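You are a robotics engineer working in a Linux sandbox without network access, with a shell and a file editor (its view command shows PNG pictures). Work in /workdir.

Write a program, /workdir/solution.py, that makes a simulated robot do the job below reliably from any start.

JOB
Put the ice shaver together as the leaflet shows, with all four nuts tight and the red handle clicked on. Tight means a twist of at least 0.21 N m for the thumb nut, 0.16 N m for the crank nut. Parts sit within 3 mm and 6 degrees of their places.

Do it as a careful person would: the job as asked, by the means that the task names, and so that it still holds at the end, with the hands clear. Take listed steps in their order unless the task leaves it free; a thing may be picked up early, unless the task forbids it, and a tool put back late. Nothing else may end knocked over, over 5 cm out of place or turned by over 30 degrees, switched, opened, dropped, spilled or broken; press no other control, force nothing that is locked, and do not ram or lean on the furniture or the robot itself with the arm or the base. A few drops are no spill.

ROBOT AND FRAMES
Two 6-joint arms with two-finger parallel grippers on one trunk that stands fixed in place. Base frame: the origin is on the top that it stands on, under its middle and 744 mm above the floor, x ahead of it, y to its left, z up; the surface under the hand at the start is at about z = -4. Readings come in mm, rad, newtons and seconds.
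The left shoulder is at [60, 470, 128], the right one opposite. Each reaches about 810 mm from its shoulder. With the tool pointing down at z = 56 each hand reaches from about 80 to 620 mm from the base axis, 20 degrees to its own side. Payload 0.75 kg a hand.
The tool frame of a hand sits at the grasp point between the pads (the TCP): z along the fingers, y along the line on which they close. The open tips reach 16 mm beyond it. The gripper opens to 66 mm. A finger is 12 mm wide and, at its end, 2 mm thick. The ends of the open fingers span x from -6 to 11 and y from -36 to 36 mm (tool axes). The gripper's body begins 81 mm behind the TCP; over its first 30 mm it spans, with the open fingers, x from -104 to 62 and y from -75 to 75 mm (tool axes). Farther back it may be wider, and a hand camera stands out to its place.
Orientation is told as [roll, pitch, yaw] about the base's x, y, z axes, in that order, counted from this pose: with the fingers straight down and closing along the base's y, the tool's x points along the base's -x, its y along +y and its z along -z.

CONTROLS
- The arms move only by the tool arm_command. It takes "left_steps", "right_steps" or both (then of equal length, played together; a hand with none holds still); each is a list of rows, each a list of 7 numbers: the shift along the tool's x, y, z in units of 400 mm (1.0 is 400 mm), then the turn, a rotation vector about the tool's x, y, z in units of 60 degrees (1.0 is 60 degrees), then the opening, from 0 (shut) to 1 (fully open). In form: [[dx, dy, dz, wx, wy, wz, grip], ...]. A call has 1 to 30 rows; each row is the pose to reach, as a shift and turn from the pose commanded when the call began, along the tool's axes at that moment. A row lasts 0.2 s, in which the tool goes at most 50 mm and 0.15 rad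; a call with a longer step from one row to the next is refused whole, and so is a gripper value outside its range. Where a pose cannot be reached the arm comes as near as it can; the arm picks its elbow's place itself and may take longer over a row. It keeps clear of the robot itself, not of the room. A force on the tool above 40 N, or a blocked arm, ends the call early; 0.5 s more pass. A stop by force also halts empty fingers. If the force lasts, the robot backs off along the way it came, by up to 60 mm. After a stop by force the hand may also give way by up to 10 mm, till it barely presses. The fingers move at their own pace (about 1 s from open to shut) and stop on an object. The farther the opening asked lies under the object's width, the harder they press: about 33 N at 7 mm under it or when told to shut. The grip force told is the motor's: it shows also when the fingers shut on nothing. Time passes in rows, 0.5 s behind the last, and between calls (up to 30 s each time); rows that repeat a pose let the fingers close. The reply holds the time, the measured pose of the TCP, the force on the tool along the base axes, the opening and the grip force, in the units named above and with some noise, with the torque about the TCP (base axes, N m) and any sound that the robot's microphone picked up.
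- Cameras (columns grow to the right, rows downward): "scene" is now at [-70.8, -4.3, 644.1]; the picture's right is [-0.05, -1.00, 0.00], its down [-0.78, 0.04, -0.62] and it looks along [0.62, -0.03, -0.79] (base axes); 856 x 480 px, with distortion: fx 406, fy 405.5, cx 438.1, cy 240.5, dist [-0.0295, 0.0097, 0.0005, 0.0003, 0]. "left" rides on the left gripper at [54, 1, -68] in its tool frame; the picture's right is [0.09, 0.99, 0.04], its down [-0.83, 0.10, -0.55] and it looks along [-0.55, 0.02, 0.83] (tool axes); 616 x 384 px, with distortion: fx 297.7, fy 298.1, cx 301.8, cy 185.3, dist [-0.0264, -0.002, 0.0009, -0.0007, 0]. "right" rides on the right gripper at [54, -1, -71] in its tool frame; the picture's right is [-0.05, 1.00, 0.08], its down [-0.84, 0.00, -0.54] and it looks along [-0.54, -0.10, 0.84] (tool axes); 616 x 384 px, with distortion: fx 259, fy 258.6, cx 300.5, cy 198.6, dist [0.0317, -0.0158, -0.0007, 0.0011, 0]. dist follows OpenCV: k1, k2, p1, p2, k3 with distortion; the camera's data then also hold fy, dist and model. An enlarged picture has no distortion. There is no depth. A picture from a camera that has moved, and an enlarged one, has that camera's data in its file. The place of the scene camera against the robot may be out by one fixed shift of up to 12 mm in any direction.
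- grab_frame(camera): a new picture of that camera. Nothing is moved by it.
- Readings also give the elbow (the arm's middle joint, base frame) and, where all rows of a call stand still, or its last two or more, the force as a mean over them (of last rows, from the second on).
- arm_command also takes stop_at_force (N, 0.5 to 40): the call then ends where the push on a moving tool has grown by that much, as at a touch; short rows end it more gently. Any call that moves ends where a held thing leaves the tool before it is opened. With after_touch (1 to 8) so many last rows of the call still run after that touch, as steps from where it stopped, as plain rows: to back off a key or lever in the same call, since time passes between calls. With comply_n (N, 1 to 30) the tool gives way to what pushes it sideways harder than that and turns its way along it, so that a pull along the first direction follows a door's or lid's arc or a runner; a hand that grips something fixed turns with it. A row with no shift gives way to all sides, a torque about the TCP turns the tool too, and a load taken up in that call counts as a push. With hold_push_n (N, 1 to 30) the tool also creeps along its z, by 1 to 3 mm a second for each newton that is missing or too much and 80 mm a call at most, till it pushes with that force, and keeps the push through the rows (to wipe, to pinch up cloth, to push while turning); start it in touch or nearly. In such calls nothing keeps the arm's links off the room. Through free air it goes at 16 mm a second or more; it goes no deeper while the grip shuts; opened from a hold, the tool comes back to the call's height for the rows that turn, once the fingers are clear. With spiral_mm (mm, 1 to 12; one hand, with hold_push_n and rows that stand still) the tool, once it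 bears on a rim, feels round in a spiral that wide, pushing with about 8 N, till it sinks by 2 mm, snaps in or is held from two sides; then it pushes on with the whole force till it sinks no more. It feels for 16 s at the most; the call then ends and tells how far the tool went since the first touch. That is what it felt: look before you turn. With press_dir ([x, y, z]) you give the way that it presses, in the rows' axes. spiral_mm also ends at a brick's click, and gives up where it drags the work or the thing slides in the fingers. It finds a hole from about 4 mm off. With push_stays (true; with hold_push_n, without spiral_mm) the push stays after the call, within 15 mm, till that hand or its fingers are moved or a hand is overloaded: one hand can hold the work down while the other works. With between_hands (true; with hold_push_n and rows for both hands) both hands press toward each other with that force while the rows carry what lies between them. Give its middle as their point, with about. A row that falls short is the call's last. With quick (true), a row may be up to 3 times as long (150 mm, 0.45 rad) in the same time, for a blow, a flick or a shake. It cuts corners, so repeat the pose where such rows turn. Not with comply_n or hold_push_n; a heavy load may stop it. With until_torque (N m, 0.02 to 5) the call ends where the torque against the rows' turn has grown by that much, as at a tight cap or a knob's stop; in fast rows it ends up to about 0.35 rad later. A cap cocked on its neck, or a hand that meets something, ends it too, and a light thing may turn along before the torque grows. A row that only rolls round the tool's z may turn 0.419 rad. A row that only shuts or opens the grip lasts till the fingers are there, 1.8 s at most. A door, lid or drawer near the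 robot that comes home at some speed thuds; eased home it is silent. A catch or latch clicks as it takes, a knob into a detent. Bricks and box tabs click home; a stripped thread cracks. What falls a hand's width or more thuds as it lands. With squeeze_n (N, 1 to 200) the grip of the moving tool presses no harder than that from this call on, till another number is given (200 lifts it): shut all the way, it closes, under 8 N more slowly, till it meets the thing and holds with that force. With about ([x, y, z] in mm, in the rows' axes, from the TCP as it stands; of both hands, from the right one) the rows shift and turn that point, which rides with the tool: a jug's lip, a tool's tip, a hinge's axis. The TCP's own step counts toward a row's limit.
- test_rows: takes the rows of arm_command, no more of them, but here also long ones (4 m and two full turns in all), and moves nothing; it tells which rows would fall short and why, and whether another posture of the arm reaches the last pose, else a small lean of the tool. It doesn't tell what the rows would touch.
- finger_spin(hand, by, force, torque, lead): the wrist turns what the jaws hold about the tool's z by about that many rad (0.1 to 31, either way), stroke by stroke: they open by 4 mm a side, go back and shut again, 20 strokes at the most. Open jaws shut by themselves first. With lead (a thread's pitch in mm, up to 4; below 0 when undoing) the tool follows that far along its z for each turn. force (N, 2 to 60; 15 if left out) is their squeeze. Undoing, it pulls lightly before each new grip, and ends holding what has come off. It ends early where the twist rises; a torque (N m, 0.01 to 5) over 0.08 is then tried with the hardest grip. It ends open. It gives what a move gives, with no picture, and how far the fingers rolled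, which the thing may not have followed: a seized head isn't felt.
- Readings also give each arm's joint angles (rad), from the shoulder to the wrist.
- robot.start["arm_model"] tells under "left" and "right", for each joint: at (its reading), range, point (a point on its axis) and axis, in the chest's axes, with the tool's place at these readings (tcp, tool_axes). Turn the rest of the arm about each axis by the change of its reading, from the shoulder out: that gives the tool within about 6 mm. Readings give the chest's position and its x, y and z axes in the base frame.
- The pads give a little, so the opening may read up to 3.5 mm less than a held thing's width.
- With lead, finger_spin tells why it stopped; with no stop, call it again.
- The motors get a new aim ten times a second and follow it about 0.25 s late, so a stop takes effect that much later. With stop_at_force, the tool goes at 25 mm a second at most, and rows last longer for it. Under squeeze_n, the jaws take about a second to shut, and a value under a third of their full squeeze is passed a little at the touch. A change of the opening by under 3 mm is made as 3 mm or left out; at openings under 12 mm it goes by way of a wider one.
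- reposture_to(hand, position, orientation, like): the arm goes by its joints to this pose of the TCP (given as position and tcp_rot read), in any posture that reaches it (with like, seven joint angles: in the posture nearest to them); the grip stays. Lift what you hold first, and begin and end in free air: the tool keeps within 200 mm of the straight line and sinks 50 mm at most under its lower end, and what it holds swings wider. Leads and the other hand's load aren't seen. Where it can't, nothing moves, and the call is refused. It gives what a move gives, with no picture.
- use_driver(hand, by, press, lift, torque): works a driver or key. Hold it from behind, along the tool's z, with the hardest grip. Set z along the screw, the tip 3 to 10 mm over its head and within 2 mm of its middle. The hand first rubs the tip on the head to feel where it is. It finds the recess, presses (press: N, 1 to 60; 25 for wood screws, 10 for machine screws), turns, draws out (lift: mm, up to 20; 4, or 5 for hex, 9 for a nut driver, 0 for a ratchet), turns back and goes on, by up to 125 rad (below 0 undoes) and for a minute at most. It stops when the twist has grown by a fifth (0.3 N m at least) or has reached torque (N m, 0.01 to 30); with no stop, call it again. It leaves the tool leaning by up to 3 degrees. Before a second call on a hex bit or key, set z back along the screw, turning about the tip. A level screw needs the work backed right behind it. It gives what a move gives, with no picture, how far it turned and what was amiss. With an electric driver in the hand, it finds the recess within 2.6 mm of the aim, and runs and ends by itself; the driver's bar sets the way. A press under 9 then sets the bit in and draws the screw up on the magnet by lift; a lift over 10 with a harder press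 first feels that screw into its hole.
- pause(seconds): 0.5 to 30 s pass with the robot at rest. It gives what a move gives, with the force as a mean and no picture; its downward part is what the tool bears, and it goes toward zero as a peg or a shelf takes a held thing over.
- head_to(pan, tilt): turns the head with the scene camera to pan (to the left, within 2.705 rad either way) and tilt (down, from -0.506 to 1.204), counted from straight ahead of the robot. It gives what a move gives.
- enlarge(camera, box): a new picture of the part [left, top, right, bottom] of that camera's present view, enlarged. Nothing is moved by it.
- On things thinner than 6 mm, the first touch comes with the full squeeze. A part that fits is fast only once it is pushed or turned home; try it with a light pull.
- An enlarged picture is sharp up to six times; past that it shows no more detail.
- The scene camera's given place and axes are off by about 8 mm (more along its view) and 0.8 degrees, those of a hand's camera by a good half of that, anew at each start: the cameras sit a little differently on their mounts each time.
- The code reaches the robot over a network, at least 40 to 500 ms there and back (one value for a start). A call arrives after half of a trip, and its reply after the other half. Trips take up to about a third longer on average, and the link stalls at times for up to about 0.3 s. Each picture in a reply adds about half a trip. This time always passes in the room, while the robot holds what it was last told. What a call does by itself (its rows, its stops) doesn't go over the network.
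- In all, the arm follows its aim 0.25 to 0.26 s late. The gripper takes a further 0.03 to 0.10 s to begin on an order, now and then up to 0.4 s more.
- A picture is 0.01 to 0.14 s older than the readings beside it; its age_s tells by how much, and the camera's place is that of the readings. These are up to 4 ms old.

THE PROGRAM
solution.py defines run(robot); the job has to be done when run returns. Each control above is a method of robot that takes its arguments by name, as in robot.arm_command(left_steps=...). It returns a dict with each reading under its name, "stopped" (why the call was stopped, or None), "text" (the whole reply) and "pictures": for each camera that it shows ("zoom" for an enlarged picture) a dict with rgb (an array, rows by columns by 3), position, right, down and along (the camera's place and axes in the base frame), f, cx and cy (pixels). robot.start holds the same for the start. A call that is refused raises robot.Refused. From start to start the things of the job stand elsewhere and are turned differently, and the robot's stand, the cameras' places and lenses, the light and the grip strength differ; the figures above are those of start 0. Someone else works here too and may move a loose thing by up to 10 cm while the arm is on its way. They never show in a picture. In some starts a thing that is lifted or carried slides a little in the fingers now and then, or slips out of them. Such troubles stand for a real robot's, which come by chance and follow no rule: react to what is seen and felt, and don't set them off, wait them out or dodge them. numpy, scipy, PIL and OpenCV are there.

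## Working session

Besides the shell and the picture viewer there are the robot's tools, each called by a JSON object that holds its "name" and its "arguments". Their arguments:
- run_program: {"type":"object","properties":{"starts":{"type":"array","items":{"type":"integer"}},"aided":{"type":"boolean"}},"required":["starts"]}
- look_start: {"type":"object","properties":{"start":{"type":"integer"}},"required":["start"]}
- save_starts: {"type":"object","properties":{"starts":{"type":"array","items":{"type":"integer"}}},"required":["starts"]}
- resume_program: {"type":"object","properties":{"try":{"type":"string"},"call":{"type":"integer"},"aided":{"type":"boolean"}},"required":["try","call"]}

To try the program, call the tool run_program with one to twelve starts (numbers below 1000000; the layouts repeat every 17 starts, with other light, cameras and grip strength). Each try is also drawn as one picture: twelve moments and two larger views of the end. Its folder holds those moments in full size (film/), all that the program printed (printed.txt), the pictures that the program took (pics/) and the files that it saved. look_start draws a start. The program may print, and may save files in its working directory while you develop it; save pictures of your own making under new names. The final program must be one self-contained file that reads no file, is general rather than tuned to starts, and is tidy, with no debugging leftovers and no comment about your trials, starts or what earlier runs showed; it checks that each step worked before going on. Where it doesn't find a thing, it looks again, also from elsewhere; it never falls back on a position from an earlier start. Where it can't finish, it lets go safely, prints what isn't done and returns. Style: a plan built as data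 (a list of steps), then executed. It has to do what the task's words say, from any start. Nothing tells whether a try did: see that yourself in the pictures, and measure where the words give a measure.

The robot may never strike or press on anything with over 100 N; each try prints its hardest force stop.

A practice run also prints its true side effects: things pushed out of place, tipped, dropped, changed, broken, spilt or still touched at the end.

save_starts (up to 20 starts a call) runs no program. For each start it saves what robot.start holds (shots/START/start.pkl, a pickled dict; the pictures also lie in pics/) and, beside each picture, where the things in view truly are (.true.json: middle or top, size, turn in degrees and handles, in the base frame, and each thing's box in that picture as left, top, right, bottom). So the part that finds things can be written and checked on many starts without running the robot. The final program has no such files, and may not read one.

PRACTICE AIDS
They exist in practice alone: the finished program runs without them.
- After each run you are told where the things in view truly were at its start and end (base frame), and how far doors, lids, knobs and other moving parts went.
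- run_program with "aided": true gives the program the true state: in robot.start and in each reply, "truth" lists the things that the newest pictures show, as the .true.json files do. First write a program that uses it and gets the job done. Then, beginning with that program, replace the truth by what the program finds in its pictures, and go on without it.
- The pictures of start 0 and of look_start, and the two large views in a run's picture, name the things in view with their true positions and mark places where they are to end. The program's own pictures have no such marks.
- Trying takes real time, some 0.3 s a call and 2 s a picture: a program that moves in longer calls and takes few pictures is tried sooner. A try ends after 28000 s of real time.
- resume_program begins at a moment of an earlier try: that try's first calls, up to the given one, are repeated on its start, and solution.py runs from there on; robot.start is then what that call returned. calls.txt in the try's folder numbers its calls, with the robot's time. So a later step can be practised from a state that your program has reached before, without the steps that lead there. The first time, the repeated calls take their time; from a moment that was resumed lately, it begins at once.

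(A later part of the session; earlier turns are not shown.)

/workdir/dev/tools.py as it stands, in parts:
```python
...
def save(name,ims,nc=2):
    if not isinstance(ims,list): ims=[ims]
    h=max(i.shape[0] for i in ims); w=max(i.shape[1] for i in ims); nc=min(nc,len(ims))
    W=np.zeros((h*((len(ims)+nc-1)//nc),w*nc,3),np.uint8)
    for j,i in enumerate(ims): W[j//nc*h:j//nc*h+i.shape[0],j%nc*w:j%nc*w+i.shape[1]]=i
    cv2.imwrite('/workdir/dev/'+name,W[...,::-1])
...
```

View /workdir/runs/060_start212/film.png

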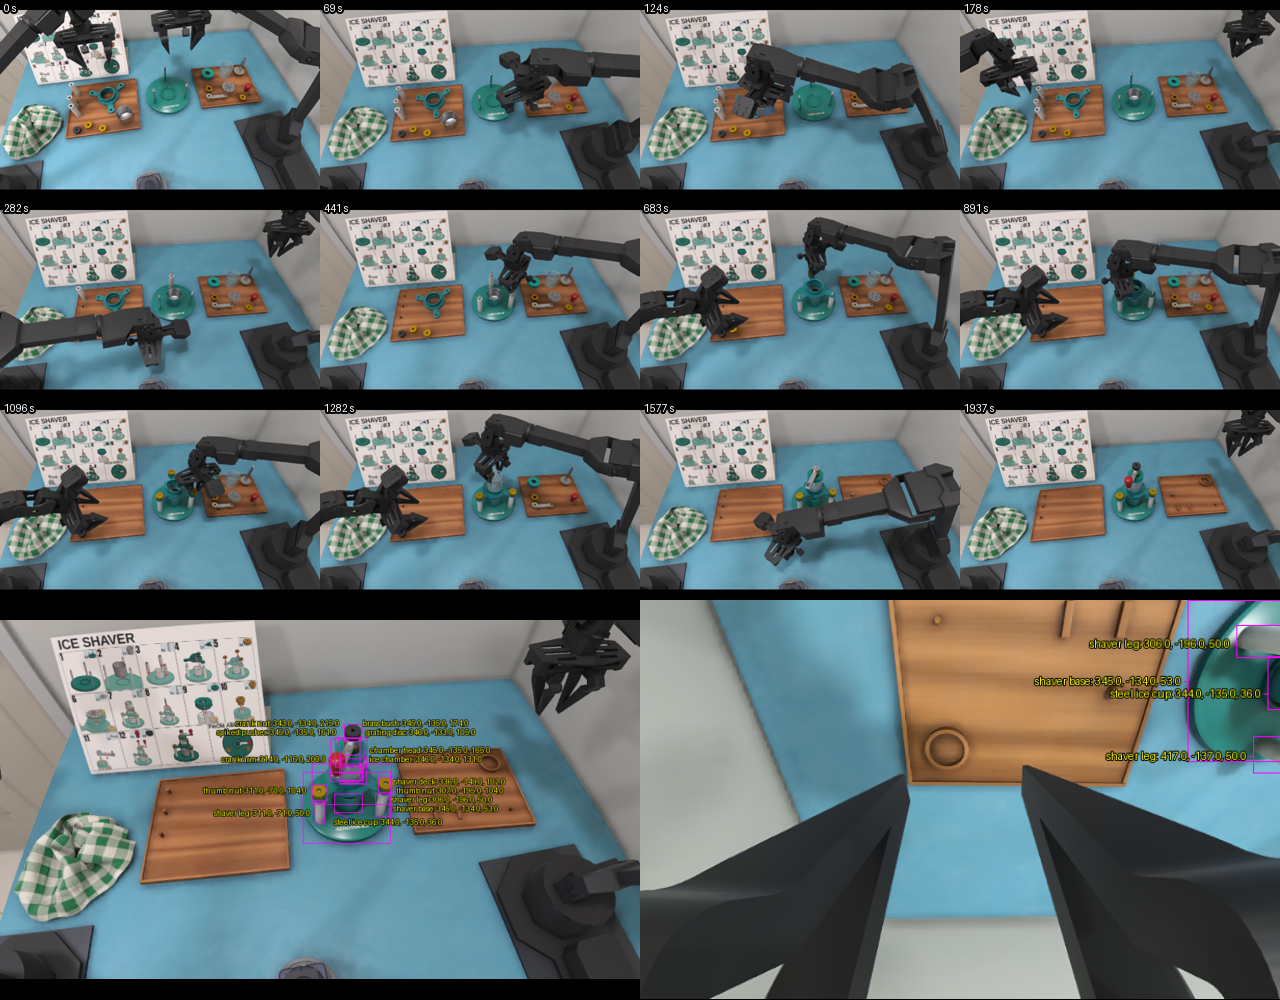

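```bash
cd /workdir && for d in runs/060_*; do echo $d $(ls $d | tr '\n' ' ') pics=$(ls $d/pics | wc -l) last=$(ls -t --full-time $d/pics | sed -n 2p | awk '{print $7,$9}') dir=$(stat -c %y $d/pics | cut -c12-19) film=$(ls $d/film | wc -l); done; ls -d runs/056*; for d in runs/056_*; do echo $d $(du -sh $d | cut -f1) $(ls $d/pics | wc -l) $(stat -c %y $d/pics | cut -c12-19); done; uptime; dmesg 2>/dev/null | tail -5
```

```text
runs/060_start204 pics printed.txt solution.py pics=1172 last=00:00:00.000000000 000_left.json dir=18:38:32 film=0
runs/060_start205 pics printed.txt solution.py pics=1266 last=00:00:00.000000000 000_left.json dir=18:37:50 film=0
runs/060_start206 pics printed.txt solution.py pics=1156 last=00:00:00.000000000 000_left.json dir=18:37:39 film=0
runs/060_start207 pics printed.txt solution.py pics=1216 last=00:00:00.000000000 000_left.json dir=18:38:35 film=0
runs/060_start208 pics printed.txt solution.py pics=1094 last=00:00:00.000000000 000_left.json dir=18:37:48 film=0
runs/060_start209 pics printed.txt solution.py pics=1146 last=00:00:00.000000000 000_left.json dir=18:38:40 film=0
runs/060_start210 pics printed.txt solution.py pics=1254 last=00:00:00.000000000 000_left.json dir=18:38:42 film=0
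runs/060_start211 pics printed.txt solution.py pics=1168 last=00:00:00.000000000 000_left.json dir=18:38:37 film=0
runs/060_start212 calls.txt film film.png pics printed.txt solution.py pics=1122 last=00:00:00.000000000 000_left.json dir=18:32:46 film=12
runs/060_start213 pics printed.txt solution.py pics=1118 last=00:00:00.000000000 000_left.json dir=18:25:45 film=0
runs/060_start214 pics printed.txt solution.py pics=1126 last=00:00:00.000000000 000_left.json dir=18:34:54 film=0
runs/060_start215 pics printed.txt solution.py pics=1146 last=00:00:00.000000000 000_left.json dir=18:38:24 film=0
runs/056_start104
runs/056_start105
runs/056_start107
runs/056_start108
runs/056_start109
runs/056_start111
runs/056_start112
runs/056_start113
runs/056_start114
runs/056_start115
runs/056_start118
runs/056_start2
runs/056_start104 279M 1180 10:48:11
runs/056_start105 319M 1368 11:21:12
runs/056_start107 319M 1356 11:23:07
runs/056_start108 278M 1200 11:27:19
runs/056_start109 265M 1158 11:07:27
runs/056_start111 261M 1164 10:54:55
runs/056_start112 316M 1390 11:09:09
runs/056_start113 289M 1170 10:58:27
runs/056_start114 256M 1098 11:08:13
runs/056_start115 306M 1354 11:43:07
runs/056_start118 291M 1088 10:02:53
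runs/056_start2 286M 1164 10:53:53
 18:39:16 up 1 day,  6:21,  0 users,  load average: 0.05, 0.13, 0.32ls: cannot access 'runs/060_start204/film': No such file or directory
ls: cannot access 'runs/060_start205/film': No such file or directory
ls: cannot access 'runs/060_start206/film': No such file or directory
ls: cannot access 'runs/060_start207/film': No such file or directory
ls: cannot access 'runs/060_start208/film': No such file or directory
ls: cannot access 'runs/060_start209/film': No such file or directory
ls: cannot access 'runs/060_start210/film': No such file or directory
ls: cannot access 'runs/060_start211/film': No such file or directory
ls: cannot access 'runs/060_start213/film': No such file or directory
ls: cannot access 'runs/060_start214/film': No such file or directory
ls: cannot access 'runs/060_start215/film': No such file or directory
```

```bash
cd /workdir && for d in runs/060_*; do echo "== $d $(ls $d/pics | sort -n | tail -1) $(stat -c %y $d/printed.txt | cut -c12-19)"; cat $d/printed.txt; done; tail -3 runs/060_start212/calls.txt
```

```text
== runs/060_start204 1689_zoom.png 17:09:38
== runs/060_start205 1794_zoom.png 17:24:53
put thumb nut 1 onto its rod: the thumb nut is not where it was
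== runs/060_start206 1695_zoom.png 18:27:39
tighten the crank nut: the right arm stopped: stopped in row 19 (right hand): the held thing left the tool; the commanded pose is now the measured one
== runs/060_start207 1733_zoom.png 17:57:53
put the chamber onto the disc: the right arm stopped: stopped in row 4 (right hand): the held thing left the tool; the commanded pose is now the measured one
== runs/060_start208 1635_zoom.png 17:09:35
== runs/060_start209 1780_zoom.png 17:09:04
== runs/060_start210 1841_zoom.png 18:09:48
put the grating disc into the deck: the disc does not go home
put the grating disc into the deck: the disc does not go home
== runs/060_start211 1728_zoom.png 17:08:30
== runs/060_start212 1704_zoom.png 18:32:46
The ice shaver is put together.
== runs/060_start213 1608_zoom.png 17:25:26
put thumb nut 1 onto its rod: the thumb nut is not where it was
== runs/060_start214 1685_zoom.png 17:08:30
== runs/060_start215 1668_zoom.png 18:38:24
The ice shaver is put together.
1639 1932.5 s arm_command
1640 1936.5 s arm_command
1641 1936.5 s enlarge
```

```bash
cd /workdir && cat dev/mont.py; ls runs/060_start210/pics | grep png | sort -n | awk -F_ '$1>880 && $1<1130' | tr '\n' ' '
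```

```text
import sys
from PIL import Image
out=sys.argv[1]; nc=int(sys.argv[2]); sc=float(sys.argv[3]); fs=sys.argv[4:]
ims=[Image.open(f).convert('RGB') for f in fs]
ims=[i.resize((int(i.width*sc),int(i.height*sc)),Image.LANCZOS) for i in ims]
w=max(i.width for i in ims);h=max(i.height for i in ims)
W=Image.new('RGB',(w*nc,h*((len(ims)+nc-1)//nc)))
for j,i in enumerate(ims): W.paste(i,((j%nc)*w,(j//nc)*h))
W.save(out)
889_right.png 890_zoom.png 891_zoom.png 911_right.png 912_zoom.png 913_zoom.png 919_right.png 920_zoom.png 922_right.png 923_zoom.png 931_right.png 932_zoom.png 935_right.png 936_zoom.png 937_zoom.png 944_right.png 945_zoom.png 946_zoom.png 953_right.png 954_zoom.png 955_zoom.png 960_right.png 961_zoom.png 962_zoom.png 968_right.png 969_zoom.png 970_zoom.png 975_right.png 976_zoom.png 977_zoom.png 984_right.png 985_zoom.png 986_zoom.png 995_right.png 996_zoom.png 997_zoom.png 1007_right.png 1008_zoom.png 1009_zoom.png 1017_right.png 1018_zoom.png 1019_zoom.png 1028_right.png 1029_zoom.png 1030_zoom.png 1039_right.png 1040_zoom.png 1041_zoom.png 1050_right.png 1051_zoom.png 1052_zoom.png 1061_right.png 1062_zoom.png 1063_zoom.png 1115_right.png 1116_zoom.png 1118_zoom.png 1122_right.png 1123_zoom.png 1125_right.png 1126_zoom.png 
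```

```bash
cd /workdir && ls runs/060_start210/pics | grep png | sort -n | awk -F_ '$1>1120 && $1<1330' | tr '\n' ' ' | sed 's/.png//g; s/_zoom/z/g; s/_right/R/g; s/_left/L/g'
```

```text
1122R 1123z 1125R 1126z 1130R 1131z 1134R 1135z 1136z 1141R 1142z 1143z 1148R 1149z 1150z 1155R 1156z 1157z 1166R 1167z 1168z 1175R 1176z 1177z 1183R 1184z 1185z 1192z 1193z 1194z 1195z 1196z 1197z 1198z 1199z 1200z 1201_scene 1207L 1208R 1209z 1210z 1214R 1215z 1216z 1225R 1226z 1227z 1233R 1234z 1235z 1241R 1242z 1243z 1251z 1252z 1253z 1254z 1255z 1256z 1257z 1258z 1259z 1260_scene 1261z 1262z 1263z 1264z 1268R 1269z 1284R 1285z 1287R 1288z 1293R 1294z 1300L 1301R 1302z 1303z 1310R 1311z 1312z 1315R 1316z 1317z 1321R 1322z 1323z 1328R 1329z 
```

```bash
cd /workdir && P=runs/060_start210/pics && python3 - <<'EOF'
from PIL import Image
P='/workdir/runs/060_start210/pics/'
fs=['1148_right','1149_zoom','1150_zoom','1166_right','1167_zoom','1168_zoom','1183_right','1184_zoom','1185_zoom','1321_right','1322_zoom','1323_zoom']
W=Image.new('RGB',(520*3,320*4))
for j,f in enumerate(fs):
    W.paste(Image.open(P+f+'.png').convert('RGB').resize((520,320)),((j%3)*520,(j//3)*320))
W.save('/workdir/dev/a.jpg',quality=88)
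EOF
```

```text
(no output)
```

View /workdir/dev/a.jpg

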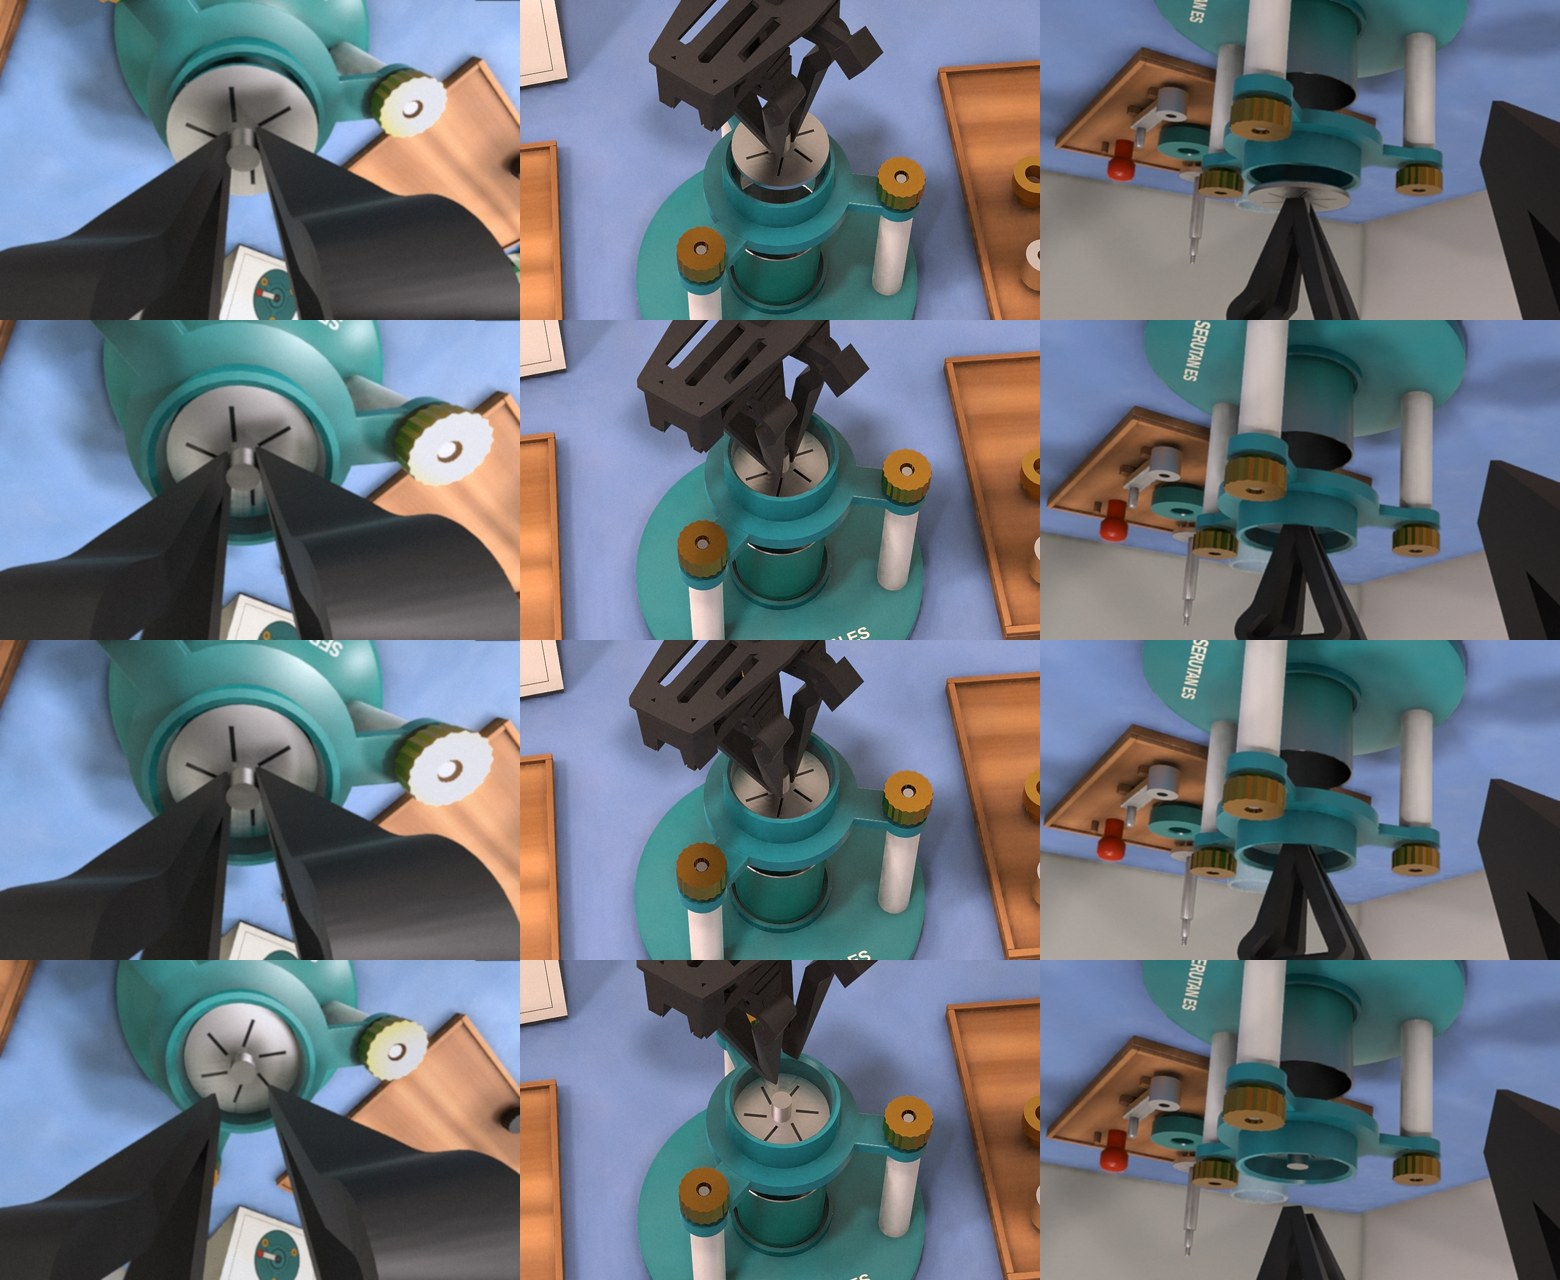

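```bash
cd /workdir && python3 - <<'EOF'
from PIL import Image, ImageDraw
import glob,os
W=Image.new('RGB',(400*4,250*3))
for j,d in enumerate(sorted(glob.glob('/workdir/runs/060_*'))):
    fs=sorted(glob.glob(d+'/pics/*_right.png'),key=lambda f:int(os.path.basename(f).split('_')[0]))
    n=int(os.path.basename(fs[-1]).split('_')[0])
    f=f'{d}/pics/{n+1}_zoom.png'
    if not os.path.exists(f): f=fs[-1]
    im=Image.open(f).convert('RGB').resize((400,250)); ImageDraw.Draw(im).text((4,4),d[-3:]+' '+str(n),fill=(255,255,0))
    W.paste(im,((j%4)*400,(j//4)*250))
W.save('/workdir/dev/a.jpg',quality=88)
EOF
for s in 206 213; do ls runs/060_start$s/pics | grep png | sort -n | tail -75 | tr '\n' ' ' | sed 's/.png//g; s/_zoom/z/g; s/_right/R/g; s/_left/L/g'; echo; done
```

```text
1480z 1485R 1486z 1487z 1490R 1491z 1492z 1496R 1497z 1498z 1506L 1507L 1508z 1510L 1511z 1517R 1518z 1519z 1525R 1526z 1527z 1536R 1537z 1538z 1547R 1548z 1549z 1560R 1561z 1562z 1569R 1570z 1571z 1579R 1580z 1581z 1589R 1590z 1591z 1598R 1599z 1600z 1609R 1610z 1611z 1631z 1632z 1633z 1634z 1635z 1636z 1637z 1638z 1639z 1640_scene 1645L 1646L 1647z 1649L 1650z 1655R 1656z 1657z 1662R 1663z 1664z 1673R 1674z 1675z 1683R 1684z 1685z 1693R 1694z 1695z 
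1409z 1416R 1417z 1418z 1420R 1421z 1422z 1425R 1426z 1427z 1431R 1432z 1433z 1437R 1438z 1440R 1441z 1445R 1446z 1449R 1450z 1451z 1454R 1455z 1456z 1461R 1462z 1463z 1466R 1467z 1468z 1472R 1473z 1474z 1482L 1483L 1484z 1486L 1487z 1495R 1496z 1497z 1502R 1503z 1504z 1512R 1513z 1514z 1523R 1524z 1525z 1535R 1536z 1537z 1546R 1547z 1548z 1556R 1557z 1558z 1566R 1567z 1568z 1576R 1577z 1578z 1587R 1588z 1589z 1598R 1599z 1600z 1606R 1607z 1608z 
```

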